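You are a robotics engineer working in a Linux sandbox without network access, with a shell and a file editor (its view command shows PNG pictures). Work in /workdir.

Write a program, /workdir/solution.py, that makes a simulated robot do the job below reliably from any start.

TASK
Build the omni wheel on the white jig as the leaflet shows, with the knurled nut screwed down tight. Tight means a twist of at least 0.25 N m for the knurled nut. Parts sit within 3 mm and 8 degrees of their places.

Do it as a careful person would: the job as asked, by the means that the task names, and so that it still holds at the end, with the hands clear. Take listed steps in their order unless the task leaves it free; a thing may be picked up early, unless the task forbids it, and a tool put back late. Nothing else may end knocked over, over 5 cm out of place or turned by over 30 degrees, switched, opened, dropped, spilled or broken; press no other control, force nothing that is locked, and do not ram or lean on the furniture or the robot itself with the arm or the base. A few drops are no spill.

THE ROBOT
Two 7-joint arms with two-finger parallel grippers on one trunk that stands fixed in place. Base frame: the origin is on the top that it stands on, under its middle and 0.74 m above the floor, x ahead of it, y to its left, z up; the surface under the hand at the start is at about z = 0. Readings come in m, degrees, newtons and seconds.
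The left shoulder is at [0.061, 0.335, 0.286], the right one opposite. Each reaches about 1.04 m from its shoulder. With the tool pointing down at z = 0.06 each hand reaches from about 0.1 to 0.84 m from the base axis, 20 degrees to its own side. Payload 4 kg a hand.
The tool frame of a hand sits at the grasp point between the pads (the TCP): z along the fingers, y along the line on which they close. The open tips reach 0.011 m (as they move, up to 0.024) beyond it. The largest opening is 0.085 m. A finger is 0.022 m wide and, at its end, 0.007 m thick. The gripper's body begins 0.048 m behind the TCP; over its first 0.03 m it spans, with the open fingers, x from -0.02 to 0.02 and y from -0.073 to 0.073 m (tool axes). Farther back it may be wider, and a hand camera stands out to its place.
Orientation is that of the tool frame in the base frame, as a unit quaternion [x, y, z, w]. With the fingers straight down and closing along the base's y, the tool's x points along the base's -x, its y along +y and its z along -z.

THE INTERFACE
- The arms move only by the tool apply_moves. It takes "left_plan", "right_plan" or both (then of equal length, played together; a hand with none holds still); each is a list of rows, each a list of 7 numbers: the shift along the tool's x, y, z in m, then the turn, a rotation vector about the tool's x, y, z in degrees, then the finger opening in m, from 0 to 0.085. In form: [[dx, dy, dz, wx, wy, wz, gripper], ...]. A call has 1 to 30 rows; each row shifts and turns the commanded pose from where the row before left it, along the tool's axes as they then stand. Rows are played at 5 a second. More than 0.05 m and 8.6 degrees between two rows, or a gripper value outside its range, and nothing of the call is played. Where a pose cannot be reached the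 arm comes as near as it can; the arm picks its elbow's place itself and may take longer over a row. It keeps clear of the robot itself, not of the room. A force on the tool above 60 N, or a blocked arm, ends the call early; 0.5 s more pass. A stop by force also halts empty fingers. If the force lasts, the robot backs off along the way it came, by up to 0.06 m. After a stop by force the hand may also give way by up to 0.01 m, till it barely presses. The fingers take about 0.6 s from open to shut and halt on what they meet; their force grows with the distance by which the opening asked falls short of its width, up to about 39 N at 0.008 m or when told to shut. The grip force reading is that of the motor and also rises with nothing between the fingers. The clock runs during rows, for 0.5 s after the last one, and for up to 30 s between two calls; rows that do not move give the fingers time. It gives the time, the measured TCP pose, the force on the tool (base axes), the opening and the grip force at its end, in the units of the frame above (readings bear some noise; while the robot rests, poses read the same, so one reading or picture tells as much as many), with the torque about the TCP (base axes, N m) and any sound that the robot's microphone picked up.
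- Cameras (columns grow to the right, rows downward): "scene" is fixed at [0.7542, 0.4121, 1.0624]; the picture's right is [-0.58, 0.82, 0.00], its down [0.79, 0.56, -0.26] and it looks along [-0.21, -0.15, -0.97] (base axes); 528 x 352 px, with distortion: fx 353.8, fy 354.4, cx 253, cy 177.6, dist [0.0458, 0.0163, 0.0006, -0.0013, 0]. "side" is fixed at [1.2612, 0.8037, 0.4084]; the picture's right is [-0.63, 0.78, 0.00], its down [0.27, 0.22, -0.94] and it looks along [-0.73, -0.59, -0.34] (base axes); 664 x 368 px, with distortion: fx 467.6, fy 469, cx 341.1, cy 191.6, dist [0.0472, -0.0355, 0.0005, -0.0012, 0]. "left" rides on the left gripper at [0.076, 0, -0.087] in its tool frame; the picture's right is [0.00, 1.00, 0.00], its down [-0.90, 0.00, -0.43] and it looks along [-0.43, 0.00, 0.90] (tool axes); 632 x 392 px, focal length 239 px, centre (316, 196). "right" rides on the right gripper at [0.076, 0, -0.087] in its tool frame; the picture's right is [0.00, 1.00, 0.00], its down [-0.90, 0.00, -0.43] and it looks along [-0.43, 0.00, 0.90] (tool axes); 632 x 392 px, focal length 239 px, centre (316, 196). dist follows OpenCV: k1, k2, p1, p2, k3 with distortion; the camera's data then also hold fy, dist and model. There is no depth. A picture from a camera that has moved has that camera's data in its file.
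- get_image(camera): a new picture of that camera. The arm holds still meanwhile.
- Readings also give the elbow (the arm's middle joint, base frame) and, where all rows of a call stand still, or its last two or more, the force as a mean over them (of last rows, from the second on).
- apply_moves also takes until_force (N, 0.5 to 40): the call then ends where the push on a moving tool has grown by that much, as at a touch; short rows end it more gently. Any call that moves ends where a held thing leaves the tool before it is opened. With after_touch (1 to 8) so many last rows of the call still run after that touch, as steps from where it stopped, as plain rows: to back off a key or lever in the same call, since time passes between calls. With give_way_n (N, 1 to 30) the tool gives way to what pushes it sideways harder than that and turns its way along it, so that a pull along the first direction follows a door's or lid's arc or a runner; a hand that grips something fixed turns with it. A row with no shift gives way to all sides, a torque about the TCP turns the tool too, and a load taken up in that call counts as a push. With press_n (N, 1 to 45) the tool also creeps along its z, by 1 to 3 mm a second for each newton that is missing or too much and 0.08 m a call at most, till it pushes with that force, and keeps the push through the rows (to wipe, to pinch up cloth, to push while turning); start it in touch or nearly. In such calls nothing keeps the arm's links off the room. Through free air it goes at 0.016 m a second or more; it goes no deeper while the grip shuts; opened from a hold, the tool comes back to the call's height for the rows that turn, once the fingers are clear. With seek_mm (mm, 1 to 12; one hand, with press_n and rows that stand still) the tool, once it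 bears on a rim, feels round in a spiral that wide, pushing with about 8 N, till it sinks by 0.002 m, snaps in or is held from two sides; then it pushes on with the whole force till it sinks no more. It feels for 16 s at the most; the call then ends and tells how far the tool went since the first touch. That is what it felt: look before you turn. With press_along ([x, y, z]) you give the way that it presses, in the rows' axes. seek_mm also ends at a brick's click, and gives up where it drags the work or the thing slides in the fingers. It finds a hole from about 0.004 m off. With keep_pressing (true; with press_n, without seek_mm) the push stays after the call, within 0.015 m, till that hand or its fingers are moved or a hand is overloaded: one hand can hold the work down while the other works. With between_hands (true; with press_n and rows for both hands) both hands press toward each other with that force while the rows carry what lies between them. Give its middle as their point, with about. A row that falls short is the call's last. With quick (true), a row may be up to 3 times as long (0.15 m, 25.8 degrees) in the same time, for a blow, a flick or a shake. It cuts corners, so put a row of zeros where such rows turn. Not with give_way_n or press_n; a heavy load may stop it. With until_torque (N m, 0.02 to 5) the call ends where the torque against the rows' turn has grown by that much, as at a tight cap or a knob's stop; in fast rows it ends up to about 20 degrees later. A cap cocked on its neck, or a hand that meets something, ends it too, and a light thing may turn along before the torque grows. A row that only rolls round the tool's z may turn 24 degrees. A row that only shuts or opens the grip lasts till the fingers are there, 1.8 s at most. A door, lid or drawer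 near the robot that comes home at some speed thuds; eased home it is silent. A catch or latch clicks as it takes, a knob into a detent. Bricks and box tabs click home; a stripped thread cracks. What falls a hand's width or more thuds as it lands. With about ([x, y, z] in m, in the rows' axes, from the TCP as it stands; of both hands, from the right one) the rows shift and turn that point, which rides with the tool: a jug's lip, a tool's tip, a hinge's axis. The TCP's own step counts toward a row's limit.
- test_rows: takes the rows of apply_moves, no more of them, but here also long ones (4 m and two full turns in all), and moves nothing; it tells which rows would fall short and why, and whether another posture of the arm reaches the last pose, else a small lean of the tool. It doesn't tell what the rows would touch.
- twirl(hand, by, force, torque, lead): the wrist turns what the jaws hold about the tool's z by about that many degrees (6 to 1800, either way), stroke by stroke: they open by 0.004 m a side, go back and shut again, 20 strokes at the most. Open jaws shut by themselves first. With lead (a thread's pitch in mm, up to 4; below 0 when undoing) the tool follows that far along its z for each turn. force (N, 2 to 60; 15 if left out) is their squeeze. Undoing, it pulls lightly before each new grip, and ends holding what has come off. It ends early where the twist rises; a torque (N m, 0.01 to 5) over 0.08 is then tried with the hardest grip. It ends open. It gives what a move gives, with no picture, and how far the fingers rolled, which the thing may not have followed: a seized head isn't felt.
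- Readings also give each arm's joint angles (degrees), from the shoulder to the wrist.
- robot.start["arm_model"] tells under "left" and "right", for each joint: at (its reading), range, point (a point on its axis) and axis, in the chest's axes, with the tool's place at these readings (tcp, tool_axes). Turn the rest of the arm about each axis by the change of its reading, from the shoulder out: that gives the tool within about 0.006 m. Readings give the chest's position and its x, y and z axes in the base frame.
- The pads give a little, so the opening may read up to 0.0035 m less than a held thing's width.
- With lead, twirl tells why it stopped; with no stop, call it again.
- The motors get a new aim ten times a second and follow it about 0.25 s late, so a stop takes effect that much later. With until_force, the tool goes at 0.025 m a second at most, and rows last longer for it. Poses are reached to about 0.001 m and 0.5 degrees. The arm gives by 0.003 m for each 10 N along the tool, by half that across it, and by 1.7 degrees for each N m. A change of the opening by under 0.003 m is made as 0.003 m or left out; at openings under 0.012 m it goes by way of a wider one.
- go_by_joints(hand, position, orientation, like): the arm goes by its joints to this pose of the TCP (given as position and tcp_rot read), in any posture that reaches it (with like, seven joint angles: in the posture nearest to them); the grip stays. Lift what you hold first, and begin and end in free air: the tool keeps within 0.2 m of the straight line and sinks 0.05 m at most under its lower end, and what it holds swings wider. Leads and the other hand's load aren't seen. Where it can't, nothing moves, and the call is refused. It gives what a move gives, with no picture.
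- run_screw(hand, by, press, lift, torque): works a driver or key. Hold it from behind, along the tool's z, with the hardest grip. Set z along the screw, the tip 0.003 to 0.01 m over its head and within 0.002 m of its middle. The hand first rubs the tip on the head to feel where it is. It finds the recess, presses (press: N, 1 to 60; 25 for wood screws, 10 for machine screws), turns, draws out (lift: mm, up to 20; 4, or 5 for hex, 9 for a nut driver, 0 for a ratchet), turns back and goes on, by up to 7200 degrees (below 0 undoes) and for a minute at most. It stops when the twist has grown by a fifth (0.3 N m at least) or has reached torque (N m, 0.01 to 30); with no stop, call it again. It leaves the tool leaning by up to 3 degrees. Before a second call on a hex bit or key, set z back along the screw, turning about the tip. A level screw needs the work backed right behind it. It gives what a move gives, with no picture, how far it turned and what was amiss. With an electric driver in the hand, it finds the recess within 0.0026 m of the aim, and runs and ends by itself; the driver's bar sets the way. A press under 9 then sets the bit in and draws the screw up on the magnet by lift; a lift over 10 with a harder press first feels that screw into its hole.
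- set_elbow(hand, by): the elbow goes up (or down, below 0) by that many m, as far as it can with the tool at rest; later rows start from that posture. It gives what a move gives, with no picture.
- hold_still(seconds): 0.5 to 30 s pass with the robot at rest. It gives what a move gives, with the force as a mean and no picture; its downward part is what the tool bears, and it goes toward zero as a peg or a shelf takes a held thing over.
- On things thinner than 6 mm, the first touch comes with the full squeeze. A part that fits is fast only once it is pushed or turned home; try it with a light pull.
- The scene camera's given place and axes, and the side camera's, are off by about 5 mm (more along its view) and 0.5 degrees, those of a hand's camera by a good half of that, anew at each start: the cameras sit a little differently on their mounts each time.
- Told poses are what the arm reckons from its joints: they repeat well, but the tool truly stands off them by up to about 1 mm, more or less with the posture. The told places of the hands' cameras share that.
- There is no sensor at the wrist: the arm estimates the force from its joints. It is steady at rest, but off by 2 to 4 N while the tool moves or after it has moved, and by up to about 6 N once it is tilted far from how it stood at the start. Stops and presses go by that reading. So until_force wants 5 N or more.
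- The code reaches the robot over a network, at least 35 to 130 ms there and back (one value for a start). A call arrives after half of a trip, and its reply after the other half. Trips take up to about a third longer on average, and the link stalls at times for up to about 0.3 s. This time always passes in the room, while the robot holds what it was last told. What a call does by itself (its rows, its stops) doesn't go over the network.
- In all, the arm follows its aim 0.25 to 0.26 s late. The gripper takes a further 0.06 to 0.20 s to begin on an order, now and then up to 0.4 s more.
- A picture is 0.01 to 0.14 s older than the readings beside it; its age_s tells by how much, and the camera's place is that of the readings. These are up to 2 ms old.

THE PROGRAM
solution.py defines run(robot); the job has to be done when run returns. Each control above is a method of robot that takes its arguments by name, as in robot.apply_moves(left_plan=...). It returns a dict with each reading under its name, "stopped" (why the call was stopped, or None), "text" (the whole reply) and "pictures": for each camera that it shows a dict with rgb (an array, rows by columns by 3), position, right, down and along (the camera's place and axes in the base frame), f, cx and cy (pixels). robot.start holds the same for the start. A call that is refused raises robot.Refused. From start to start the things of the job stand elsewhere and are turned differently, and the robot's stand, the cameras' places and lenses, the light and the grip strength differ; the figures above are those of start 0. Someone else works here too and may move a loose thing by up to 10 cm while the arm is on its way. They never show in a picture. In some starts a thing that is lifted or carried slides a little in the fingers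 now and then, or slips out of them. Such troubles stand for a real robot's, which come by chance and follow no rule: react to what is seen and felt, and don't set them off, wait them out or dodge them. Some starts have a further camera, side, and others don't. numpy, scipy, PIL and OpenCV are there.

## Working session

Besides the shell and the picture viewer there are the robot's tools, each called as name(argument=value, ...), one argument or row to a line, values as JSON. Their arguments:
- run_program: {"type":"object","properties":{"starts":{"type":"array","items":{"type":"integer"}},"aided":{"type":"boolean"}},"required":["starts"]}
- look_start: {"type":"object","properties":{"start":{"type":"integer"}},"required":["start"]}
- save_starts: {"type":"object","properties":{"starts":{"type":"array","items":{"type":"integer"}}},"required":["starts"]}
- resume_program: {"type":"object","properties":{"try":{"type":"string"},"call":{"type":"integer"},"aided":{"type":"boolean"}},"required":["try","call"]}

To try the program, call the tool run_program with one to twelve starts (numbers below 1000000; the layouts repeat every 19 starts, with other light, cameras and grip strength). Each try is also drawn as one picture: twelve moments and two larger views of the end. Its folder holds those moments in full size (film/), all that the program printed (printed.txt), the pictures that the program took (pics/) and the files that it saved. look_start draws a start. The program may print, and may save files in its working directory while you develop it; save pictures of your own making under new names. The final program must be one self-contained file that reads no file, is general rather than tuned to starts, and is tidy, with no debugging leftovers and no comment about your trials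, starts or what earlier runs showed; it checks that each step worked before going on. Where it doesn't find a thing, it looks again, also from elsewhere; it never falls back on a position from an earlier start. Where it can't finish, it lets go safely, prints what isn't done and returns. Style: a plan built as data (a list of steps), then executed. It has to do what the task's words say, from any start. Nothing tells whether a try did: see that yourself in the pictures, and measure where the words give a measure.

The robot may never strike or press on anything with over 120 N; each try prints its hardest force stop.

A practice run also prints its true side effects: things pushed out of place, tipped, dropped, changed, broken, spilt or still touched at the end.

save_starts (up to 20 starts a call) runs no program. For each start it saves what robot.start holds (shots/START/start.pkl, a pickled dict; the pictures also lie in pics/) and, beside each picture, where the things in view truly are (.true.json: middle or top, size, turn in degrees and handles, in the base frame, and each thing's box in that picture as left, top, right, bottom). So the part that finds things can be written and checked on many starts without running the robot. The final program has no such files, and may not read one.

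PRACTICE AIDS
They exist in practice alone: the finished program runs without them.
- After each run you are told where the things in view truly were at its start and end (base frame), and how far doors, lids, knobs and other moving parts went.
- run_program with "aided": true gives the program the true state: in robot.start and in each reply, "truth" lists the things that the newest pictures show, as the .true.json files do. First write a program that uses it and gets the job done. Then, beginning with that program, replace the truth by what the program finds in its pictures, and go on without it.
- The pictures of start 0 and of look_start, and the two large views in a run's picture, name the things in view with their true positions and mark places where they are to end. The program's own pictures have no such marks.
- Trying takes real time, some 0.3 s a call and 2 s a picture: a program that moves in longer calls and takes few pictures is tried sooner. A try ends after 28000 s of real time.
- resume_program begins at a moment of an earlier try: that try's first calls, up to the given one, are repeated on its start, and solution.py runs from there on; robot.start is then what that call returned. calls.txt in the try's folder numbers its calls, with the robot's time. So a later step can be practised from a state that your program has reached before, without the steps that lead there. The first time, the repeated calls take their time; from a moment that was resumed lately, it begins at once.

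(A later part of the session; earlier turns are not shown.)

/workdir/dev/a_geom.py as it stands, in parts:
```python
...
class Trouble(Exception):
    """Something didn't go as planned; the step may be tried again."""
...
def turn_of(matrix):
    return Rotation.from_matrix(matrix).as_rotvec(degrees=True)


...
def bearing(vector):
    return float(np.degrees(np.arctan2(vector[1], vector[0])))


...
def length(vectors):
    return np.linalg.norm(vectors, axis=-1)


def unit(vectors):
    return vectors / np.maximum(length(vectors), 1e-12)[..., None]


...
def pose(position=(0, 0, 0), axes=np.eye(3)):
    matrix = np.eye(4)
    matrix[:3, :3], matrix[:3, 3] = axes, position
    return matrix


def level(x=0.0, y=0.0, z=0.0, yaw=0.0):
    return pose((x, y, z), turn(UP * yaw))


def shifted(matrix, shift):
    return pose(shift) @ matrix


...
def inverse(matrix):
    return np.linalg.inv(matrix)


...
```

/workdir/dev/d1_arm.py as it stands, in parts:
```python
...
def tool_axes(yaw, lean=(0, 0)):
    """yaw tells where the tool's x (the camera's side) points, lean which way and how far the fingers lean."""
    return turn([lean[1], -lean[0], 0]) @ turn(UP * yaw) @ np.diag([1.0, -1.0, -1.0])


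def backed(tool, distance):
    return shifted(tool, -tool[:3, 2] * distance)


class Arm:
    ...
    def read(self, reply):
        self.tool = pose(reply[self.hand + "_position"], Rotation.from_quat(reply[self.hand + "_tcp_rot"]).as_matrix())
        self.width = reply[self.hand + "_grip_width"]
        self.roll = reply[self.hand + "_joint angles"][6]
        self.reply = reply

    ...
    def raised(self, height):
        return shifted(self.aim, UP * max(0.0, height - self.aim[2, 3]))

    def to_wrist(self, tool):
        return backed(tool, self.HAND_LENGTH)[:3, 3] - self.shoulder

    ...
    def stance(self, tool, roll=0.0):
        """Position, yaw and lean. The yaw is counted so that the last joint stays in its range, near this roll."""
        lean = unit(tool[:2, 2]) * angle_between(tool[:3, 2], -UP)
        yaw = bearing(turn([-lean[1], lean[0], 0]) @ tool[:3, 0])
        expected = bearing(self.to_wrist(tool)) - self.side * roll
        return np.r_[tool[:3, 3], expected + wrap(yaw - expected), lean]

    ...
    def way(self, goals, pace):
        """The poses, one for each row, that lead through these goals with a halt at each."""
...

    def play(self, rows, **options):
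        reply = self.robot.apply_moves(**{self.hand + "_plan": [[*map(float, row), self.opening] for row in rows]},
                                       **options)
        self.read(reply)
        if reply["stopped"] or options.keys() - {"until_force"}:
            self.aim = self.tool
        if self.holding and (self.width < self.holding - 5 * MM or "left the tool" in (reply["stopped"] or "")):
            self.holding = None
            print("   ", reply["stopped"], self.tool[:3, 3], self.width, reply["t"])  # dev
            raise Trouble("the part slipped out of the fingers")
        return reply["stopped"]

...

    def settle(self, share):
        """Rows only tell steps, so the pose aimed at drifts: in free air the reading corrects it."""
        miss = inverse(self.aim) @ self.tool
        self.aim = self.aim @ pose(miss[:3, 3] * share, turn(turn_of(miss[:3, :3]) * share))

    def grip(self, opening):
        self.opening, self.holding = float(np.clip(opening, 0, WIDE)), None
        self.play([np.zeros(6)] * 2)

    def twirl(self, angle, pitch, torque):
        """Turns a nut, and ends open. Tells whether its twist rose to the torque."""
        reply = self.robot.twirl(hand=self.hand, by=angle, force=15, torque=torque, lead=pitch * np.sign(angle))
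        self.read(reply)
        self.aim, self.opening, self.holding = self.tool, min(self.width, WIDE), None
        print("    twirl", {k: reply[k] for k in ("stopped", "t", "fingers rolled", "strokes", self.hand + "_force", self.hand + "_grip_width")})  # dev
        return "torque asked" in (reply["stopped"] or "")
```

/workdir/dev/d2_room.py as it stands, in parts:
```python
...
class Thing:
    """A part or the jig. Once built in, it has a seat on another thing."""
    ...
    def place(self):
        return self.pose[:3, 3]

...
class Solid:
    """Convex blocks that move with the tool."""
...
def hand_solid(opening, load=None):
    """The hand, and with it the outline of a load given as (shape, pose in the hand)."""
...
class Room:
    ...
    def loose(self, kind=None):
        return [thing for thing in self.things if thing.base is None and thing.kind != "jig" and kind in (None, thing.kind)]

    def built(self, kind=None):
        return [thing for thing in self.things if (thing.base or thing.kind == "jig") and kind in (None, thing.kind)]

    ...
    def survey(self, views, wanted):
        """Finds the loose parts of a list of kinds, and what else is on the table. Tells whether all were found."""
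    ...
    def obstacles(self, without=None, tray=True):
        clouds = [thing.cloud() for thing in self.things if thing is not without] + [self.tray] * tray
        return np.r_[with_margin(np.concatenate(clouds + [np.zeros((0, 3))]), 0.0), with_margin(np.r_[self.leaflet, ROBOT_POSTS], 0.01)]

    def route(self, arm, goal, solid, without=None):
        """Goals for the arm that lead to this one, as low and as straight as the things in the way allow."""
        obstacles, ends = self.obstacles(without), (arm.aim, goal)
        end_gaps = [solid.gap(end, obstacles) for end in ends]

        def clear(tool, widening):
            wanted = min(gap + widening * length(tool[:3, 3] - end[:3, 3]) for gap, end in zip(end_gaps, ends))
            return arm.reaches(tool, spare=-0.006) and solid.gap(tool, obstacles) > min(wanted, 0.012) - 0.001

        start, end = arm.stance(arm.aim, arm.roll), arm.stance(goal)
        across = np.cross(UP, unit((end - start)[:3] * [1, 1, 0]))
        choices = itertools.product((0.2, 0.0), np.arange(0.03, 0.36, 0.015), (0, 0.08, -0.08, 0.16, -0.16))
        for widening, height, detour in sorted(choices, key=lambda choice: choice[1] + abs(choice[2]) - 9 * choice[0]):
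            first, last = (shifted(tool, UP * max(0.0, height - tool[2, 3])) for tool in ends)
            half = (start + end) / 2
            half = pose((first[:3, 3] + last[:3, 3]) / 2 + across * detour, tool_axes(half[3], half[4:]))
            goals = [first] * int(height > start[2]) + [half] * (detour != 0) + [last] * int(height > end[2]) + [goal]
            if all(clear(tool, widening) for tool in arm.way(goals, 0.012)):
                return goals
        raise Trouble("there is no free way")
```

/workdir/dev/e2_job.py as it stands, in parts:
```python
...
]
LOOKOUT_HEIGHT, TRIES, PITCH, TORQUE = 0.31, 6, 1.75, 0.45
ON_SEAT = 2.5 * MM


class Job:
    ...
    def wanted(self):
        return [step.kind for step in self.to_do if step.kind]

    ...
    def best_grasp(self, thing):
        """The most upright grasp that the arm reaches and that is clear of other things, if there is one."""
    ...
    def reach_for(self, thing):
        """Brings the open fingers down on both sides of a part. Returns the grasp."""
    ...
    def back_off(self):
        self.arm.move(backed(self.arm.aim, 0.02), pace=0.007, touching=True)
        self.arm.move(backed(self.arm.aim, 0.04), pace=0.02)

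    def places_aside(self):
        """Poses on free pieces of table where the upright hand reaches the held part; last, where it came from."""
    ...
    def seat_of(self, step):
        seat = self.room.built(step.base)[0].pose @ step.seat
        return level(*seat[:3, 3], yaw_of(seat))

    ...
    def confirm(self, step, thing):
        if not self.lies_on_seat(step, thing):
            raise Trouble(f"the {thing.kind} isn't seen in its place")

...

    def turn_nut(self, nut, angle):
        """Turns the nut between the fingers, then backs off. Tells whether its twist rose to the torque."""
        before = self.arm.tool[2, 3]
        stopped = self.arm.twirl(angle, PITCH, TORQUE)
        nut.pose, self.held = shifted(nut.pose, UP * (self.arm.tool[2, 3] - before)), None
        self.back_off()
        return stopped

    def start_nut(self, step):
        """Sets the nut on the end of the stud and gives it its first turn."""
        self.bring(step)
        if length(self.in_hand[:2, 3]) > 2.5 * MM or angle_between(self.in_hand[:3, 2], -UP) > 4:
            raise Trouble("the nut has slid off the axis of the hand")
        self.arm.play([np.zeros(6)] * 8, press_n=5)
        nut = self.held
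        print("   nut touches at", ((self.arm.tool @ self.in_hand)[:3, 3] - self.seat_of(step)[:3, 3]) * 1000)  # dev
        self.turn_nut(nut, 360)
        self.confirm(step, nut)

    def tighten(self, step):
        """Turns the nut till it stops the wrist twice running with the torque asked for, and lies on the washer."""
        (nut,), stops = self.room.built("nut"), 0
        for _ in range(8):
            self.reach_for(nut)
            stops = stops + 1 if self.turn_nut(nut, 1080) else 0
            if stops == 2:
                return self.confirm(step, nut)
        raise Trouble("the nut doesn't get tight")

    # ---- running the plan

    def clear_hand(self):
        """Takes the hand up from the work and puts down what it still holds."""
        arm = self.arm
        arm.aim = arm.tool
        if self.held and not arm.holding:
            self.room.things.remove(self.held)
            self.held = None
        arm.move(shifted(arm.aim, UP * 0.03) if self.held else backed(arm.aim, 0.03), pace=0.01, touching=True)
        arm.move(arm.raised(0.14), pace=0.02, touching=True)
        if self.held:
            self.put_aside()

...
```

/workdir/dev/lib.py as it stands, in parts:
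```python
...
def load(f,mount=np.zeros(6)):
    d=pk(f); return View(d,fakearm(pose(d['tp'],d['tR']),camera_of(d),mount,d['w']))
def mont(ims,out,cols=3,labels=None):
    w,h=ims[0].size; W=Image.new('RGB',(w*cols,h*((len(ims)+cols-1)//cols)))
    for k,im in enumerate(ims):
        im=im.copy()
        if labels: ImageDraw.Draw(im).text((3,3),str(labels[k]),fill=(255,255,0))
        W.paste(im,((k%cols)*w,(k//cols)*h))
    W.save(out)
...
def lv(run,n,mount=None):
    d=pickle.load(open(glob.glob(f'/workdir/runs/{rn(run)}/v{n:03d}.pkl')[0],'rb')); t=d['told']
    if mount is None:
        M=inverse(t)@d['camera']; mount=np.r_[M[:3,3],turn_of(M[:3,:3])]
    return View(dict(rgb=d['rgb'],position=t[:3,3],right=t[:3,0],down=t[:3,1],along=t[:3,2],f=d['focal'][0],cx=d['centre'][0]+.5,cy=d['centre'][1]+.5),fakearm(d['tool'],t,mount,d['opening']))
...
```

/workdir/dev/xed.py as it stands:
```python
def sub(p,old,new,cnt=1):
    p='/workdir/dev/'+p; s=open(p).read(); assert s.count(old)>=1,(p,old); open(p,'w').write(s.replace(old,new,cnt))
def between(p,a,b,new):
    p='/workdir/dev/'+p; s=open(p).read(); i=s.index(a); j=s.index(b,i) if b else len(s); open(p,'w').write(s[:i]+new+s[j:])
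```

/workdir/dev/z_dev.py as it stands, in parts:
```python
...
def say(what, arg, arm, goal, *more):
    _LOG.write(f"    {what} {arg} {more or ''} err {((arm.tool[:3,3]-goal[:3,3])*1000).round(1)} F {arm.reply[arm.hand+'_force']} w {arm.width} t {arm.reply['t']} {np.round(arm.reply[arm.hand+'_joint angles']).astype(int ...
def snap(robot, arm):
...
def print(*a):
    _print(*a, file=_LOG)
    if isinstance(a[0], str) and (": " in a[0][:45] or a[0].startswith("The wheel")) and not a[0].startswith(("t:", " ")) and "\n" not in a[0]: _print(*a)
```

```bash
cd /workdir; head -22 runs/013_start108/log.txt | cut -c1-260; sed -n 260,285p runs/013_start108/log.txt | cut -c1-200; grep -n "40[3-9]\.\|41[0-5]\." runs/013_start108/calls.txt | cut -c1-200 | head -20
```

```text
STEP jig and parts found 0.0
leaflet 0.8274411559104919 [ 0.493 -0.051  0.   ] -172.0
     id [('middle', 0.29), ('middle', 0.59)]
     id [('washer', 0.78), ('nut', 0.56)]
     id [('washer', 0.62), ('nut', 0.72)]
survey [] [('roller', 363, 256, 18, 0), ('roller', 259, 258, 18, 2), ('roller', 259, 172, 18, -2), ('roller', 363, 171, 18, 0), ('roller', 206, 258, 18, -1), ('roller', 206, 171, 18, 177), ('roller', 310, 172, 18, 1), ('roller', 310, 259, 18, 0), ('roller', 15
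  v4 calibrate jig [504.7 201.9  -0.4] yaw 35.9 d [-0.2 -0.1 -0.4 -0.1  0.1 -0. ] q 0.67 n 500
  v5 calibrate jig [504.9 202.3   0.1] yaw 36.0 d [-0.   0.3  0.1 -0.2 -0.   0.1] q 0.63 n 523
  v6 calibrate jig [505.1 202.    0.2] yaw 36.0 d [ 0.2 -0.   0.2 -0.1  0.1  0. ] q 0.64 n 505
  v7 calibrate jig [504.7 202.1  -0.6] yaw 35.9 d [-0.2  0.1 -0.6  0.1  0.3 -0.1] q 0.67 n 505
  v8 calibrate jig [504.9 201.8  -0.2] yaw 35.9 d [ 0.  -0.3 -0.2  0.   0.1 -0. ] q 0.73 n 353
  v9 calibrate jig [505.1 202.2  -0. ] yaw 36.1 d [ 0.1  0.1 -0.   0.2  0.1  0.1] q 0.72 n 500
mount [ 1.4  -0.64  0.66  0.3  -0.09  0.29] [504.94 202.05  -0.  ] 35.97336874909289
leaflet 0.830192506313324 [ 0.493 -0.051  0.   ] -172.0
     id [('middle', 0.31), ('middle', 0.59)]
     id [('washer', 0.78), ('nut', 0.58)]
     id [('washer', 0.59), ('nut', 0.72)]
survey [] [('roller', 365, 259, 18, 0), ('roller', 207, 174, 18, -2), ('roller', 311, 174, 18, 1), ('roller', 364, 174, 18, -2), ('roller', 260, 260, 18, 1), ('roller', 208, 260, 18, 0), ('roller', 260, 174, 18, -2), ('roller', 311, 261, 18, 1), ('middle', 752
STEP hub plate on the jig 30.6
  v10 measure hub [560.1 293.5  -0.4] yaw 4.7 d [ 0.1  0.9 -0.4  0.   0.   0.1] q 0.63 n 1089
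    down 0.008  err [ 0.1 -0.1 -0.7] F [-0.9, 1.4, 0.2] w 0.0483 t 40.0 
    down 0.0  err [-0.5  0.2 -0.4] F [1.1, 1.7, 1.0] w 0.0483 t 41.0 
leaflet 0.8427606821060181 [ 0.493 -0.051  0.   ] -172.0
     id [('washer', 0.56), ('nut', 0.68)]
survey [] [('nut', 700, 115, 0, 0)]
  v64 measure nut [699.5 114.7  -0.1] yaw 0.0 d [-0.5  0.2 -0.1  0.   0.   0. ] q 0.41 n 139
    down 0.008  err [-0.3 -0.1 -0.3] F [-0.1, 0.9, -0.1] w 0.054 t 450.2 
    down 0.0  err [-0.1  0.2  0.2] F [-0.3, 0.6, 0.6] w 0.054 t 451.2 
    gripped nut (0,) err [0.4 0.1 0.6] F [-1.1, -0.2, 0.5] w 0.0376 t 452.5 [  17   66   -4   46    4   68 -110]
  v65 held nut [508.4 166.5  94.2] yaw 6.0 d [ 0.1 -0.1  1.8  0.2  1.6 -0. ] q 0.57 n 101
  v65 wide nut [508.6 166.1  93.5] yaw 6.0 d [-0.3 -0.   2.5  0.   1.3 -0. ] q 0.57 n 101
  v65 measure hub [506.1 201.6  19.2] yaw 36.3 d [ 0.8 -0.7 -0.  -0.   0.   0.3] q 0.38 n 125
   nut touches at [-0.76126428 -0.06356264  0.05309497]
    twirl {'stopped': None, 't': 484.0, 'fingers rolled': 360.0, 'strokes': 3, 'left_force': [0.9, 0.4, 1.3], 'left_grip_width': 0.0561}
  v66 measure nut [505.3 201.6  79.9] yaw 36.4 d [-0.7  0.4 -0.3 -0.  -0.   0. ] q 0.52 n 143
   seat miss [-0.73  0.35 -0.34]
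STEP nut screwed down tight 486.5
  v67 measure nut [505.1 202.   79.5] yaw 36.4 d [ 0.1  0.5 -0.4  0.   0.   0. ] q 0.48 n 140
    down 0.008  err [ 0.1 -0.4 -0.1] F [0.1, 0.1, 1.0] w 0.0531 t 490.3 
    down 0.0  err [-0.4  0.1  0.1] F [0.8, -0.3, -0.2] w 0.0531 t 491.3 
    twirl {'stopped': None, 't': 555.6, 'fingers rolled': 860.0, 'strokes': 6, 'left_force': [-0.2, -0.2, 0.5], 'left_grip_width': 0.0552}
  v68 measure nut [504.9 202.3  74.8] yaw 36.4 d [ 0.   0.4 -1.6  0.   0.   0. ] q 0.50 n 133
    down 0.008  err [-0.5 -0.5 -0.5] F [1.4, 0.4, -0.7] w 0.0552 t 564.1 
    down 0.0  err [-0.1 -0.5 -0.2] F [0.5, 0.4, -0.1] w 0.0552 t 565.1 
    twirl {'stopped': 'the twist at the wrist rose to the torque asked for', 't': 635.3, 'fingers rolled': 782.0, 'strokes': 7, 'left_force': [-0.5, 0.8, 0.0], 'left_grip_width': 0.0567}
  v69 measure nut [505.  202.4  70.4] yaw 36.4 d [ 0.1  0.1 -1.3  0.   0.   0. ] q 0.54 n 129
    down 0.008  err [0.  0.1 0.2] F [1.2, 1.0, -0.5] w 0.0536 t 642.6 
    down 0.0  err [-0.6  0.3  0.1] F [0.4, 0.2, 0.1] w 0.0536 t 643.5 
313:313 403.9 s apply_moves
314:314 405.1 s apply_moves
315:315 406.3 s apply_moves
316:316 407.6 s get_image
317:317 407.7 s get_image
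318:318 409.1 s apply_moves
319:319 410.2 s apply_moves
320:320 413.1 s apply_moves
321:321 413.2 s get_image
322:322 414.4 s apply_moves
323:323 415.5 s apply_moves
```

```bash
cd /workdir; cat > dev/t28.py <<'EOF'
import sys; sys.path.insert(0,'dev')
from lib import *
class R: pass
r=R(); r.start=pickle.load(open('shots/13/start.pkl','rb')); job=Job(r); room=job.room; arm=job.arm
run='013_start108'
v54=lv(run,54); M=inverse(v54.told)@v54.camera; mount=np.r_[M[:3,3],turn_of(M[:3,:3])]
views=[lv(run,n,mount) for n in (1,2,3)]
room.things=[Thing('jig',level(.50494,.20205,0,36))]
room.survey(views,job.wanted())
nut=room.loose('nut')[0]; nut.pose=level(.7887,-.0583,0,0)
room.things=[room.jig,nut]
for k,z in (('hub',.02),('middle',.031),('cover',.056),('washer',.064)):
    t=Thing(k,level(.505,.202,z,36)); t.base=room.jig; room.things.append(t)
def put(arm,tool):
    arm.aim=arm.tool=tool; arm.roll=-arm.side*(arm.stance(tool)[3]-bearing(arm.to_wrist(tool)))
put(arm,v54.tool); g=job.best_grasp(nut); print(g.tilt,arm.stance(g.tool), length(arm.to_wrist(g.tool)))
put(arm,shifted(g.tool,UP*0.04)); arm.width=0.038
job.held,job.in_hand=nut,inverse(g.tool)@nut.pose
for i,seat in zip(range(6),job.places_aside()):
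    goal=shifted(seat@inverse(job.in_hand),UP*0.04); print(seat[:3,3],arm.stance(goal),length(arm.to_wrist(goal)))
    solid=hand_solid(arm.width,(nut.shape,job.in_hand)); ob=room.obstacles(nut)
    print(' gaps',solid.gap(arm.aim,ob),solid.gap(goal,ob))
    try: print(' ok',[g_[:3,3].round(3) for g_ in room.route(arm,goal,solid,nut)])
    except Trouble as e:
        print(e)
        for t in arm.way([goal],0.012): print('  ',t[:3,3].round(3),round(length(arm.to_wrist(t)),4),round(solid.gap(t,ob),4))
EOF
python3 dev/t28.py
```

```text
leaflet 0.8423666954040527 [ 0.493 -0.051  0.   ] -172.0
     id [('middle', 0.31), ('middle', 0.59)]
     id [('washer', 0.58), ('nut', 0.72)]
     id [('washer', 0.78), ('nut', 0.58)]
survey [] [('roller', 365, 259, 18, 0), ('roller', 207, 174, 18, -2), ('roller', 311, 174, 18, 1), ('roller', 364, 174, 18, -2), ('roller', 260, 260, 18, 1), ('roller', 208, 260, 18, 0), ('roller', 260, 174, 18, -2), ('roller', 311, 261, 18, 1), ('roller', 155, 174, 18, -2), ('middle', 752, 319, 0, 75), ('roller', 156, 261, 18, -1), ('nut', 788, -59, 0, 0), ('washer', 542, 120, 0, 0), ('hub', 560, 293, 0, 5), ('cover', 948, 170, 0, 43)]
36 [  0.78670701  -0.05086206   0.02976437 -75.           9.31748562 -34.77332975] 0.7104381627321499
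[ 0.7    0.115 -0.   ] [  0.69681995   0.12201301   0.06976437 -65.60807792  14.86713714 -32.78670818] 0.5637192264789579
 gaps 0.00775896673306758 0.018549477417061346
there is no free way
   [ 0.781 -0.041  0.07 ] 0.7018 0.0047
   [ 0.776 -0.031  0.07 ] 0.6925 -0.002
   [ 0.771 -0.02   0.07 ] 0.6832 -0.0087
   [ 0.766 -0.01   0.07 ] 0.674 -0.015
   [ 0.76 -0.    0.07] 0.6649 -0.0147
   [0.755 0.01  0.07 ] 0.6559 -0.0144
   [0.75 0.02 0.07] 0.647 -0.0144
   [0.744 0.03  0.07 ] 0.6382 -0.0138
   [0.739 0.041 0.07 ] 0.6294 -0.0077
   [0.734 0.051 0.07 ] 0.6208 -0.0017
   [0.729 0.061 0.07 ] 0.6123 -0.0032
   [0.723 0.071 0.07 ] 0.6039 -0.0044
   [0.718 0.081 0.07 ] 0.5956 -0.0034
   [0.713 0.092 0.07 ] 0.5874 0.0016
   [0.707 0.102 0.07 ] 0.5794 0.0083
   [0.702 0.112 0.07 ] 0.5715 0.0132
   [0.697 0.122 0.07 ] 0.5637 0.0185
   [0.697 0.122 0.07 ] 0.5637 0.0185
[ 0.7   0.13 -0.  ] [  0.69667244   0.13694423   0.06976437 -64.39706594  15.55674949 -32.46517435] 0.5591399210327894
 gaps 0.00775896673306758 0.026086684630427383
there is no free way
   [ 0.782 -0.04   0.07 ] 0.7019 0.0047
   [ 0.777 -0.03   0.07 ] 0.6927 -0.002
   [ 0.772 -0.02   0.07 ] 0.6836 -0.0087
   [ 0.767 -0.009  0.07 ] 0.6745 -0.0137
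   [0.762 0.001 0.07 ] 0.6656 -0.013
   [0.757 0.012 0.07 ] 0.6567 -0.0129
   [0.752 0.022 0.07 ] 0.6479 -0.012
   [0.747 0.033 0.07 ] 0.6392 -0.0109
   [0.742 0.043 0.07 ] 0.6307 -0.0065
   [0.737 0.053 0.07 ] 0.6222 -0.0004
   [0.732 0.064 0.07 ] 0.6139 0.0007
   [0.727 0.074 0.07 ] 0.6057 0.0
   [0.722 0.085 0.07 ] 0.5976 0.0008
   [0.717 0.095 0.07 ] 0.5896 0.0057
   [0.712 0.106 0.07 ] 0.5818 0.0092
   [0.707 0.116 0.07 ] 0.5741 0.0155
   [0.702 0.127 0.07 ] 0.5665 0.0205
   [0.697 0.137 0.07 ] 0.5591 0.0261
   [0.697 0.137 0.07 ] 0.5591 0.0261
[ 0.67   0.115 -0.   ] [  0.66692608   0.12206017   0.06976437 -66.4722594   14.37094909 -33.00720864] 0.536386173964118
 gaps 0.00775896673306758 0.020801613537669447
there is no free way
   [ 0.78  -0.041  0.07 ] 0.7009 0.0045
   [ 0.773 -0.032  0.07 ] 0.6906 -0.0025
   [ 0.767 -0.022  0.07 ] 0.6803 -0.0095
   [ 0.76  -0.012  0.07 ] 0.6701 -0.0165
   [ 0.753 -0.003  0.07 ] 0.66 -0.0216
   [0.747 0.007 0.07 ] 0.65 -0.0203
   [0.74  0.016 0.07 ] 0.64 -0.0179
   [0.733 0.026 0.07 ] 0.6301 -0.0159
   [0.727 0.036 0.07 ] 0.6203 -0.0103
   [0.72  0.045 0.07 ] 0.6106 -0.0137
   [0.714 0.055 0.07 ] 0.6009 -0.0119
   [0.707 0.064 0.07 ] 0.5914 -0.0118
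   [0.7   0.074 0.07 ] 0.5819 -0.0078
   [0.694 0.084 0.07 ] 0.5726 -0.0048
   [0.687 0.093 0.07 ] 0.5634 0.0031
   [0.68  0.103 0.07 ] 0.5543 0.0083
   [0.674 0.112 0.07 ] 0.5453 0.0149
   [0.667 0.122 0.07 ] 0.5364 0.0208
   [0.667 0.122 0.07 ] 0.5364 0.0208
[ 0.685  0.13  -0.   ] [  0.68172097   0.13696728   0.06976437 -64.79678748  15.32988086 -32.57291441] 0.5453524753988463
 gaps 0.00775896673306758 0.027547880073276458
there is no free way
   [ 0.781 -0.04   0.07 ] 0.7012 0.0044
   [ 0.775 -0.03   0.07 ] 0.6912 -0.0027
   [ 0.769 -0.02   0.07 ] 0.6813 -0.0097
   [ 0.763 -0.009  0.07 ] 0.6715 -0.0165
   [0.758 0.001 0.07 ] 0.6618 -0.0165
   [0.752 0.012 0.07 ] 0.6522 -0.0165
   [0.746 0.022 0.07 ] 0.6426 -0.0163
   [0.74  0.033 0.07 ] 0.6332 -0.0131
   [0.734 0.043 0.07 ] 0.6239 -0.0062
   [0.728 0.053 0.07 ] 0.6146 -0.0049
   [0.723 0.064 0.07 ] 0.6055 -0.0072
   [0.717 0.074 0.07 ] 0.5965 -0.0067
   [0.711 0.085 0.07 ] 0.5877 -0.0028
   [0.705 0.095 0.07 ] 0.5789 0.0045
   [0.699 0.106 0.07 ] 0.5703 0.0107
   [0.693 0.116 0.07 ] 0.5618 0.0158
   [0.688 0.127 0.07 ] 0.5535 0.0218
   [0.682 0.137 0.07 ] 0.5454 0.0275
   [0.682 0.137 0.07 ] 0.5454 0.0275
[ 0.715  0.145 -0.   ] [  0.71148136   0.15184939   0.06976437 -62.80974087  16.45008158 -32.02178658] 0.5687812331496827
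 gaps 0.00775896673306758 0.03
there is no free way
   [ 0.783 -0.04   0.07 ] 0.7027 0.005
   [ 0.779 -0.03   0.07 ] 0.6943 -0.0014
   [ 0.775 -0.019  0.07 ] 0.686 -0.0078
   [ 0.771 -0.008  0.07 ] 0.6778 -0.0098
   [0.767 0.002 0.07 ] 0.6697 -0.0088
   [0.763 0.013 0.07 ] 0.6617 -0.0071
   [0.759 0.024 0.07 ] 0.6538 -0.0055
   [0.755 0.034 0.07 ] 0.646 -0.0036
   [0.751 0.045 0.07 ] 0.6383 -0.0014
   [0.747 0.056 0.07 ] 0.6308 0.001
   [0.743 0.066 0.07 ] 0.6233 0.0067
   [0.739 0.077 0.07 ] 0.616 0.0102
   [0.735 0.088 0.07 ] 0.6088 0.0111
   [0.731 0.099 0.07 ] 0.6018 0.013
   [0.727 0.109 0.07 ] 0.5949 0.0155
   [0.723 0.12  0.07 ] 0.5881 0.0196
   [0.719 0.131 0.07 ] 0.5815 0.0246
   [0.715 0.141 0.07 ] 0.5751 0.027
   [0.711 0.152 0.07 ] 0.5688 0.03
   [0.711 0.152 0.07 ] 0.5688 0.03
[ 0.655  0.115 -0.   ] [  0.65198299   0.12208468   0.06976437 -66.93324644  14.10491934 -33.121764  ] 0.5228146458831645
 gaps 0.00775896673306758 0.022985683008433934
there is no free way
   [ 0.78  -0.042  0.07 ] 0.7007 0.0045
   [ 0.773 -0.033  0.07 ] 0.6902 -0.0024
   [ 0.765 -0.024  0.07 ] 0.6798 -0.0093
   [ 0.758 -0.014  0.07 ] 0.6695 -0.0163
   [ 0.751 -0.005  0.07 ] 0.6592 -0.02
   [0.744 0.004 0.07 ] 0.6489 -0.0169
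   [0.737 0.013 0.07 ] 0.6387 -0.0185
   [0.73  0.022 0.07 ] 0.6286 -0.0194
   [0.723 0.031 0.07 ] 0.6186 -0.0136
   [0.716 0.04  0.07 ] 0.6086 -0.0129
   [0.709 0.049 0.07 ] 0.5987 -0.014
   [0.702 0.058 0.07 ] 0.5889 -0.0146
   [0.695 0.067 0.07 ] 0.5792 -0.0146
   [0.687 0.077 0.07 ] 0.5695 -0.0087
   [0.68  0.086 0.07 ] 0.56 -0.0033
   [0.673 0.095 0.07 ] 0.5505 0.005
   [0.666 0.104 0.07 ] 0.5412 0.0116
   [0.659 0.113 0.07 ] 0.5319 0.0161
   [0.652 0.122 0.07 ] 0.5228 0.023
   [0.652 0.122 0.07 ] 0.5228 0.023
```

```bash
cd /workdir; cat >> dev/t28.py <<'EOF'
print('----')
for z in np.arange(0,0.3,0.02):
    t=shifted(g.tool,UP*z); print(round(z,2),round(length(arm.to_wrist(t)),4),round(solid.gap(t,ob),4),[round(Solid([b]).gap(t,ob),3) for b in solid.blocks])
print(room.leaflet.min(0),room.leaflet.max(0))
EOF
python3 dev/t28.py | sed -n '/----/,$p'
```

```text
----
0.0 0.7104 0.0045 [np.float64(0.005), np.float64(0.005), np.float64(0.012), np.float64(0.012), np.float64(0.03), np.float64(0.03), np.float64(0.03), np.float64(0.008), np.float64(0.022), np.float64(0.03), np.float64(0.012), np.float64(0.005)]
0.02 0.7106 0.0078 [np.float64(0.025), np.float64(0.025), np.float64(0.03), np.float64(0.03), np.float64(0.03), np.float64(0.03), np.float64(0.03), np.float64(0.008), np.float64(0.023), np.float64(0.03), np.float64(0.013), np.float64(0.025)]
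0.04 0.7112 0.0078 [np.float64(0.03), np.float64(0.03), np.float64(0.03), np.float64(0.03), np.float64(0.03), np.float64(0.03), np.float64(0.03), np.float64(0.008), np.float64(0.023), np.float64(0.03), np.float64(0.014), np.float64(0.03)]
0.06 0.7125 0.0058 [np.float64(0.03), np.float64(0.03), np.float64(0.03), np.float64(0.03), np.float64(0.03), np.float64(0.03), np.float64(0.03), np.float64(0.006), np.float64(0.025), np.float64(0.03), np.float64(0.015), np.float64(0.03)]
0.08 0.7143 0.0001 [np.float64(0.03), np.float64(0.03), np.float64(0.03), np.float64(0.03), np.float64(0.03), np.float64(0.03), np.float64(0.03), np.float64(0.0), np.float64(0.025), np.float64(0.03), np.float64(0.016), np.float64(0.03)]
0.1 0.7166 -0.0025 [np.float64(0.03), np.float64(0.03), np.float64(0.03), np.float64(0.03), np.float64(0.03), np.float64(0.03), np.float64(0.03), np.float64(-0.003), np.float64(0.027), np.float64(0.03), np.float64(0.018), np.float64(0.03)]
0.12 0.7195 -0.0013 [np.float64(0.03), np.float64(0.03), np.float64(0.03), np.float64(0.03), np.float64(0.03), np.float64(0.03), np.float64(0.03), np.float64(-0.001), np.float64(0.028), np.float64(0.03), np.float64(0.02), np.float64(0.03)]
0.14 0.723 0.0025 [np.float64(0.03), np.float64(0.03), np.float64(0.03), np.float64(0.03), np.float64(0.03), np.float64(0.03), np.float64(0.03), np.float64(0.003), np.float64(0.028), np.float64(0.03), np.float64(0.021), np.float64(0.03)]
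0.16 0.7269 0.0054 [np.float64(0.03), np.float64(0.03), np.float64(0.03), np.float64(0.03), np.float64(0.03), np.float64(0.03), np.float64(0.03), np.float64(0.005), np.float64(0.03), np.float64(0.03), np.float64(0.023), np.float64(0.03)]
0.18 0.7314 0.0093 [np.float64(0.03), np.float64(0.03), np.float64(0.03), np.float64(0.03), np.float64(0.03), np.float64(0.03), np.float64(0.03), np.float64(0.009), np.float64(0.03), np.float64(0.03), np.float64(0.024), np.float64(0.03)]
0.2 0.7365 0.0139 [np.float64(0.03), np.float64(0.03), np.float64(0.03), np.float64(0.03), np.float64(0.03), np.float64(0.029), np.float64(0.03), np.float64(0.014), np.float64(0.03), np.float64(0.03), np.float64(0.03), np.float64(0.03)]
0.22 0.742 0.0186 [np.float64(0.03), np.float64(0.03), np.float64(0.03), np.float64(0.03), np.float64(0.03), np.float64(0.029), np.float64(0.03), np.float64(0.019), np.float64(0.03), np.float64(0.03), np.float64(0.03), np.float64(0.03)]
0.24 0.748 0.0233 [np.float64(0.03), np.float64(0.03), np.float64(0.03), np.float64(0.03), np.float64(0.03), np.float64(0.027), np.float64(0.03), np.float64(0.023), np.float64(0.03), np.float64(0.03), np.float64(0.03), np.float64(0.03)]
0.26 0.7545 0.0287 [np.float64(0.03), np.float64(0.03), np.float64(0.03), np.float64(0.03), np.float64(0.03), np.float64(0.029), np.float64(0.03), np.float64(0.029), np.float64(0.03), np.float64(0.03), np.float64(0.03), np.float64(0.03)]
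0.28 0.7615 0.03 [np.float64(0.03), np.float64(0.03), np.float64(0.03), np.float64(0.03), np.float64(0.03), np.float64(0.03), np.float64(0.03), np.float64(0.03), np.float64(0.03), np.float64(0.03), np.float64(0.03), np.float64(0.03)]
[ 0.27204371 -0.17534809  0.        ] [0.7148167  0.07422635 0.265     ]
```

```bash
cd /workdir; python3 - <<'EOF'
import sys; sys.path.insert(0,'dev')
from lib import *
ims=[Image.fromarray(lv('013_start108',n).rgb.astype(np.uint8)) for n in (54,55)]
import glob
f=sorted(glob.glob('runs/013_start108/pics/*scene*.png')); print(f)
ims.append(Image.open(f[-1]).convert('RGB').resize((632,392)))
mont(ims,'t.png',3)
EOF
```

```text
['runs/013_start108/pics/000_scene.png', 'runs/013_start108/pics/357_scene.png']
```

View /workdir/t.png

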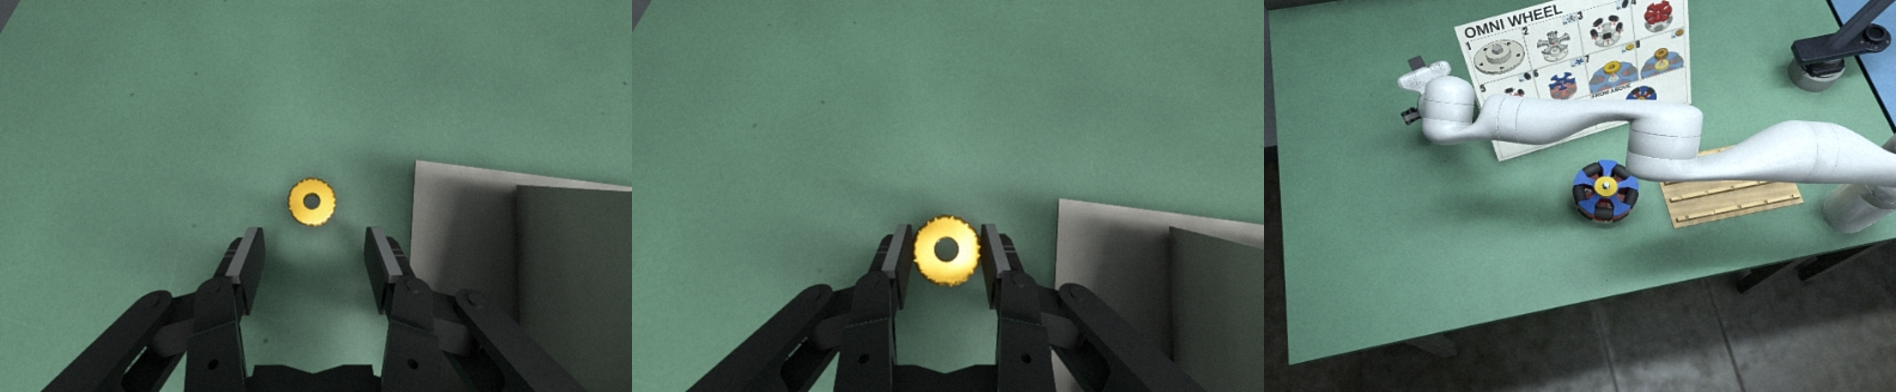

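```bash
cd /workdir/dev; cat > /tmp/e.py <<'EOF'
from xed import *
between('d1_arm.py','    def play(self, rows','    def settle(','''    def play(self, rows, aim=None, **options):
        """Plays rows that lead to this aim. Without one, or after a stop, the arm aims at where it has got to."""
        plan = [[*map(float, row), self.opening] for row in rows]
        self.read(self.robot.apply_moves(**{self.hand + "_plan": plan}, **options))
        stopped = self.reply["stopped"]
        self.aim = self.tool if stopped or aim is None else aim
        if self.holding and (self.width < self.holding - 5 * MM or "left the tool" in (stopped or "")):
            self.holding = None
            print("   ", stopped, self.tool[:3, 3], self.width, self.reply["t"])  # dev
            raise Trouble("the part slipped out of the fingers")
        return stopped

    def move(self, *goals, pace=0.04, touching=False):
        """Moves through these poses. Unless it may be touching something, the tool has to get there."""
        poses = [self.aim] + self.way(goals, pace)
        steps = [inverse(a) @ b for a, b in zip(poses, poses[1:])]
        rows = [[*step[:3, 3], *turn_of(step[:3, :3])] for step in steps]
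        for first in range(0, len(rows), 30):
            stopped = self.play(rows[first:first + 30], poses[min(first + 30, len(rows))])
            if stopped:
                raise Trouble(f"a move was stopped: {stopped}")
        if not touching:
            miss = inverse(self.aim) @ self.tool
            if length(miss[:3, 3]) > 5 * MM or length(turn_of(miss[:3, :3])) > 3:
                self.aim = self.tool
                raise Trouble("the hand didn't get where it was sent")
            self.settle(0.7)

''')
sub('d1_arm.py','self.play([np.zeros(6)] * 2)','self.play([np.zeros(6)] * 2, self.aim)')
between('d1_arm.py','    def twirl(',None,'''    def twirl(self, turns, pitch, twist):
        """Turns a nut, and ends open. Tells whether it stopped the wrist with the twist asked for."""
        self.read(self.robot.twirl(hand=self.hand, by=360 * turns, force=15, torque=twist, lead=pitch / MM))
        self.aim, self.opening, self.holding = self.tool, min(self.width, WIDE), None
        print("    twirl", round(360 * turns), twist, [self.reply[k] for k in ("stopped", "t", "fingers rolled", "strokes", self.hand + "_force")])  # dev
        return "torque asked" in (self.reply["stopped"] or "")


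''')
sub('e2_job.py','''LOOKOUT_HEIGHT, TRIES, PITCH, TORQUE = 0.31, 6, 1.75, 0.45
ON_SEAT = 2.5 * MM
''','''LOOKOUT_HEIGHT, TRIES, ON_SEAT, PITCH = 0.31, 6, 2.5 * MM, 1.75 * MM
TWISTS = [0.45] * 9 + [0.3] * 4  # N m, one for each go at the nut; a weak grip slips short of the higher one
''')
between('e2_job.py','    def turn_nut(','    def start_nut(','')
sub('e2_job.py','''        nut = self.held
        print("   nut touches''','''        nut, self.held = self.held, None
        print("   nut touches''')
sub('e2_job.py','''        self.turn_nut(nut, 360)
''','''        self.arm.twirl(1, PITCH, TWISTS[0])
        self.back_off()
''')
between('e2_job.py','    def tighten(','    # ---- running','''    def tighten(self, step):
        """Turns the nut till it stops the wrist three times running, and checks that it lies on the washer."""
        (nut,), stops = self.room.built("nut"), 0
        for twist in TWISTS:
            self.reach_for(nut)
            to_go = max(0.0, nut.place[2] - self.seat_of(step)[2, 3])
            turns = min(to_go / PITCH + 1, 2.0)
            stops = stops + 1 if self.arm.twirl(turns, PITCH, twist) else 0
            nut.pose = shifted(nut.pose, -UP * min(to_go, turns * PITCH))
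            self.back_off()
            if stops == 3:
                return self.confirm(step, nut)
        raise Trouble("the nut doesn't get tight")

''')
sub('e2_job.py','''        arm.aim = arm.tool
        if self.held and not''','''        if self.held and not''')
sub('e2_job.py','''        arm.move(arm.raised(0.14), pace=0.02, touching=True)
''','''        arm.move(arm.raised(0.14), pace=0.02, touching=True)
        arm.settle(1.0)
''')
between('d2_room.py','        start, end = arm.stance(arm.aim',None,'''        start, end = arm.stance(arm.aim, arm.roll), arm.stance(goal)
        across, half = np.cross(UP, unit((end - start)[:3] * [1, 1, 0])), (start + end) / 2
        choices = sorted(itertools.product(np.arange(0.03, 0.36, 0.015), (0, 0.08, -0.08, 0.16, -0.16)),
                         key=lambda choice: choice[0] + abs(choice[1]))
        for widening, slanted, (height, detour) in itertools.product((0.2, 0.0), (False, True), choices):
            first, last = (shifted(tool, (tool[:3, 2] / tool[2, 2] if slanted else UP) * max(0.0, height - tool[2, 3]))
                           for tool in ends)
            between = pose((first[:3, 3] + last[:3, 3]) / 2 + across * detour, tool_axes(half[3], half[4:]))
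            goals = [first] * int(height > start[2]) + [between] * (detour != 0) + [last] * int(height > end[2]) + [goal]
            if all(clear(tool, widening) for tool in arm.way(goals, 0.012)):
                return goals
        raise Trouble("there is no free way")


''')
sub('z_dev.py',"w {arm.width} t","w {arm.width} g {arm.reply[arm.hand+'_grip_force']} t")
EOF
python3 /tmp/e.py; cd ..; python3 dev/t28.py | sed -n '1,/----/p' | grep -v "^   " | cut -c1-200; grep -n "until_force\|\.play(\|\.move(.*, [a-z_]*=" dev/[a-e]*_*.py | grep -v "pace=\|touching="
```

```text
leaflet 0.8423666954040527 [ 0.493 -0.051  0.   ] -172.0
survey [] [('roller', 365, 259, 18, 0), ('roller', 207, 174, 18, -2), ('roller', 311, 174, 18, 1), ('roller', 364, 174, 18, -2), ('roller', 260, 260, 18, 1), ('roller', 208, 260, 18, 0), ('roller', 26
36 [  0.78670701  -0.05086206   0.02976437 -75.           9.31748562 -34.77332975] 0.7104381627321499
[ 0.7    0.115 -0.   ] [  0.69681995   0.12201301   0.06976437 -65.60807792  14.86713714 -32.78670818] 0.5637192264789579
 gaps 0.00775896673306758 0.018549477417061346
there is no free way
[ 0.7   0.13 -0.  ] [  0.69667244   0.13694423   0.06976437 -64.39706594  15.55674949 -32.46517435] 0.5591399210327894
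 gaps 0.00775896673306758 0.026086684630427383
there is no free way
[ 0.67   0.115 -0.   ] [  0.66692608   0.12206017   0.06976437 -66.4722594   14.37094909 -33.00720864] 0.536386173964118
 gaps 0.00775896673306758 0.020801613537669447
there is no free way
[ 0.685  0.13  -0.   ] [  0.68172097   0.13696728   0.06976437 -64.79678748  15.32988086 -32.57291441] 0.5453524753988463
 gaps 0.00775896673306758 0.027547880073276458
there is no free way
[ 0.715  0.145 -0.   ] [  0.71148136   0.15184939   0.06976437 -62.80974087  16.45008158 -32.02178658] 0.5687812331496827
 gaps 0.00775896673306758 0.03
there is no free way
[ 0.655  0.115 -0.   ] [  0.65198299   0.12208468   0.06976437 -66.93324644  14.10491934 -33.121764  ] 0.5228146458831645
 gaps 0.00775896673306758 0.022985683008433934
there is no free way
----
dev/d1_arm.py:73:        if reply["stopped"] or options.keys() - {"until_force"}:
dev/d1_arm.py:88:            stopped = self.play(rows[first:first + 30], **options)
dev/d1_arm.py:105:        self.play([np.zeros(6)] * 2)
dev/e2_job.py:322:        self.arm.play([np.zeros(6)] * 8, press_n=5)Traceback (most recent call last):
  File "/tmp/e.py", line 1, in <module>
    from xed import *
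ModuleNotFoundError: No module named 'xed'
```

```bash
cd /workdir/dev; PYTHONPATH=. python3 /tmp/e.py; cd ..; python3 dev/t28.py | sed -n '1,/----/p' | grep -v "^   " | cut -c1-200
```

```text
leaflet 0.8423666954040527 [ 0.493 -0.051  0.   ] -172.0
survey [] [('roller', 365, 259, 18, 0), ('roller', 207, 174, 18, -2), ('roller', 311, 174, 18, 1), ('roller', 364, 174, 18, -2), ('roller', 260, 260, 18, 1), ('roller', 208, 260, 18, 0), ('roller', 26
36 [  0.78670701  -0.05086206   0.02976437 -75.           9.31748562 -34.77332975] 0.7104381627321499
[ 0.7    0.115 -0.   ] [  0.69681995   0.12201301   0.06976437 -65.60807792  14.86713714 -32.78670818] 0.5637192264789579
 gaps 0.00775896673306758 0.018549477417061346
there is no free way
[ 0.7   0.13 -0.  ] [  0.69667244   0.13694423   0.06976437 -64.39706594  15.55674949 -32.46517435] 0.5591399210327894
 gaps 0.00775896673306758 0.026086684630427383
there is no free way
[ 0.67   0.115 -0.   ] [  0.66692608   0.12206017   0.06976437 -66.4722594   14.37094909 -33.00720864] 0.536386173964118
 gaps 0.00775896673306758 0.020801613537669447
there is no free way
[ 0.685  0.13  -0.   ] [  0.68172097   0.13696728   0.06976437 -64.79678748  15.32988086 -32.57291441] 0.5453524753988463
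 gaps 0.00775896673306758 0.027547880073276458
there is no free way
[ 0.715  0.145 -0.   ] [  0.71148136   0.15184939   0.06976437 -62.80974087  16.45008158 -32.02178658] 0.5687812331496827
 gaps 0.00775896673306758 0.03
there is no free way
[ 0.655  0.115 -0.   ] [  0.65198299   0.12208468   0.06976437 -66.93324644  14.10491934 -33.121764  ] 0.5228146458831645
 gaps 0.00775896673306758 0.022985683008433934
there is no free way
----
```

```bash
cd /workdir; cat >> dev/t28.py <<'EOF'
print('====')
for z in np.arange(0.04,0.2,0.02):
    t=backed(shifted(g.tool,UP*0.04),(z-0.04)/np.cos(np.radians(36))); print(round(z,2),t[:3,3].round(3),round(length(arm.to_wrist(t)),4),round(solid.gap(t,ob),4))
for dx in (0.0,0.01,0.02,0.03):
  print(dx,[ (round(length(arm.to_wrist(t)),3),round(solid.gap(t,ob),3)) for t in [shifted(g.tool,np.array([dx,dy,0.04])) for dy in np.arange(0,0.18,0.02)]])
EOF
python3 dev/t28.py | sed -n '/====/,$p' | sed 's/np.float64//g'
```

```text
====
0.04 [ 0.787 -0.051  0.07 ] 0.7112 0.0078
0.06 [ 0.783 -0.037  0.09 ] 0.7049 -0.0025
0.08 [ 0.779 -0.023  0.11 ] 0.6993 -0.0014
0.1 [ 0.775 -0.009  0.13 ] 0.6946 0.0049
0.12 [0.772 0.005 0.15 ] 0.6907 0.0121
0.14 [0.768 0.019 0.17 ] 0.6877 0.0183
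0.16 [0.764 0.033 0.19 ] 0.6856 0.0251
0.18 [0.76  0.047 0.21 ] 0.6844 0.03
0.0 [((0.711), (0.008)), ((0.706), (0.002)), ((0.7), (0.003)), ((0.696), (0.012)), ((0.692), (0.021)), ((0.688), (0.03)), ((0.685), (0.03)), ((0.683), (0.03)), ((0.681), (0.03))]
0.01 [((0.721), (0.015)), ((0.715), (0.006)), ((0.71), (0.011)), ((0.706), (0.02)), ((0.702), (0.029)), ((0.698), (0.03)), ((0.695), (0.03)), ((0.693), (0.03)), ((0.691), (0.03))]
0.02 [((0.73), (0.019)), ((0.725), (0.014)), ((0.72), (0.019)), ((0.715), (0.028)), ((0.711), (0.03)), ((0.708), (0.03)), ((0.705), (0.03)), ((0.703), (0.03)), ((0.701), (0.03))]
0.03 [((0.74), (0.022)), ((0.734), (0.022)), ((0.73), (0.028)), ((0.725), (0.03)), ((0.721), (0.03)), ((0.718), (0.03)), ((0.715), (0.03)), ((0.713), (0.03)), ((0.711), (0.03))]
```

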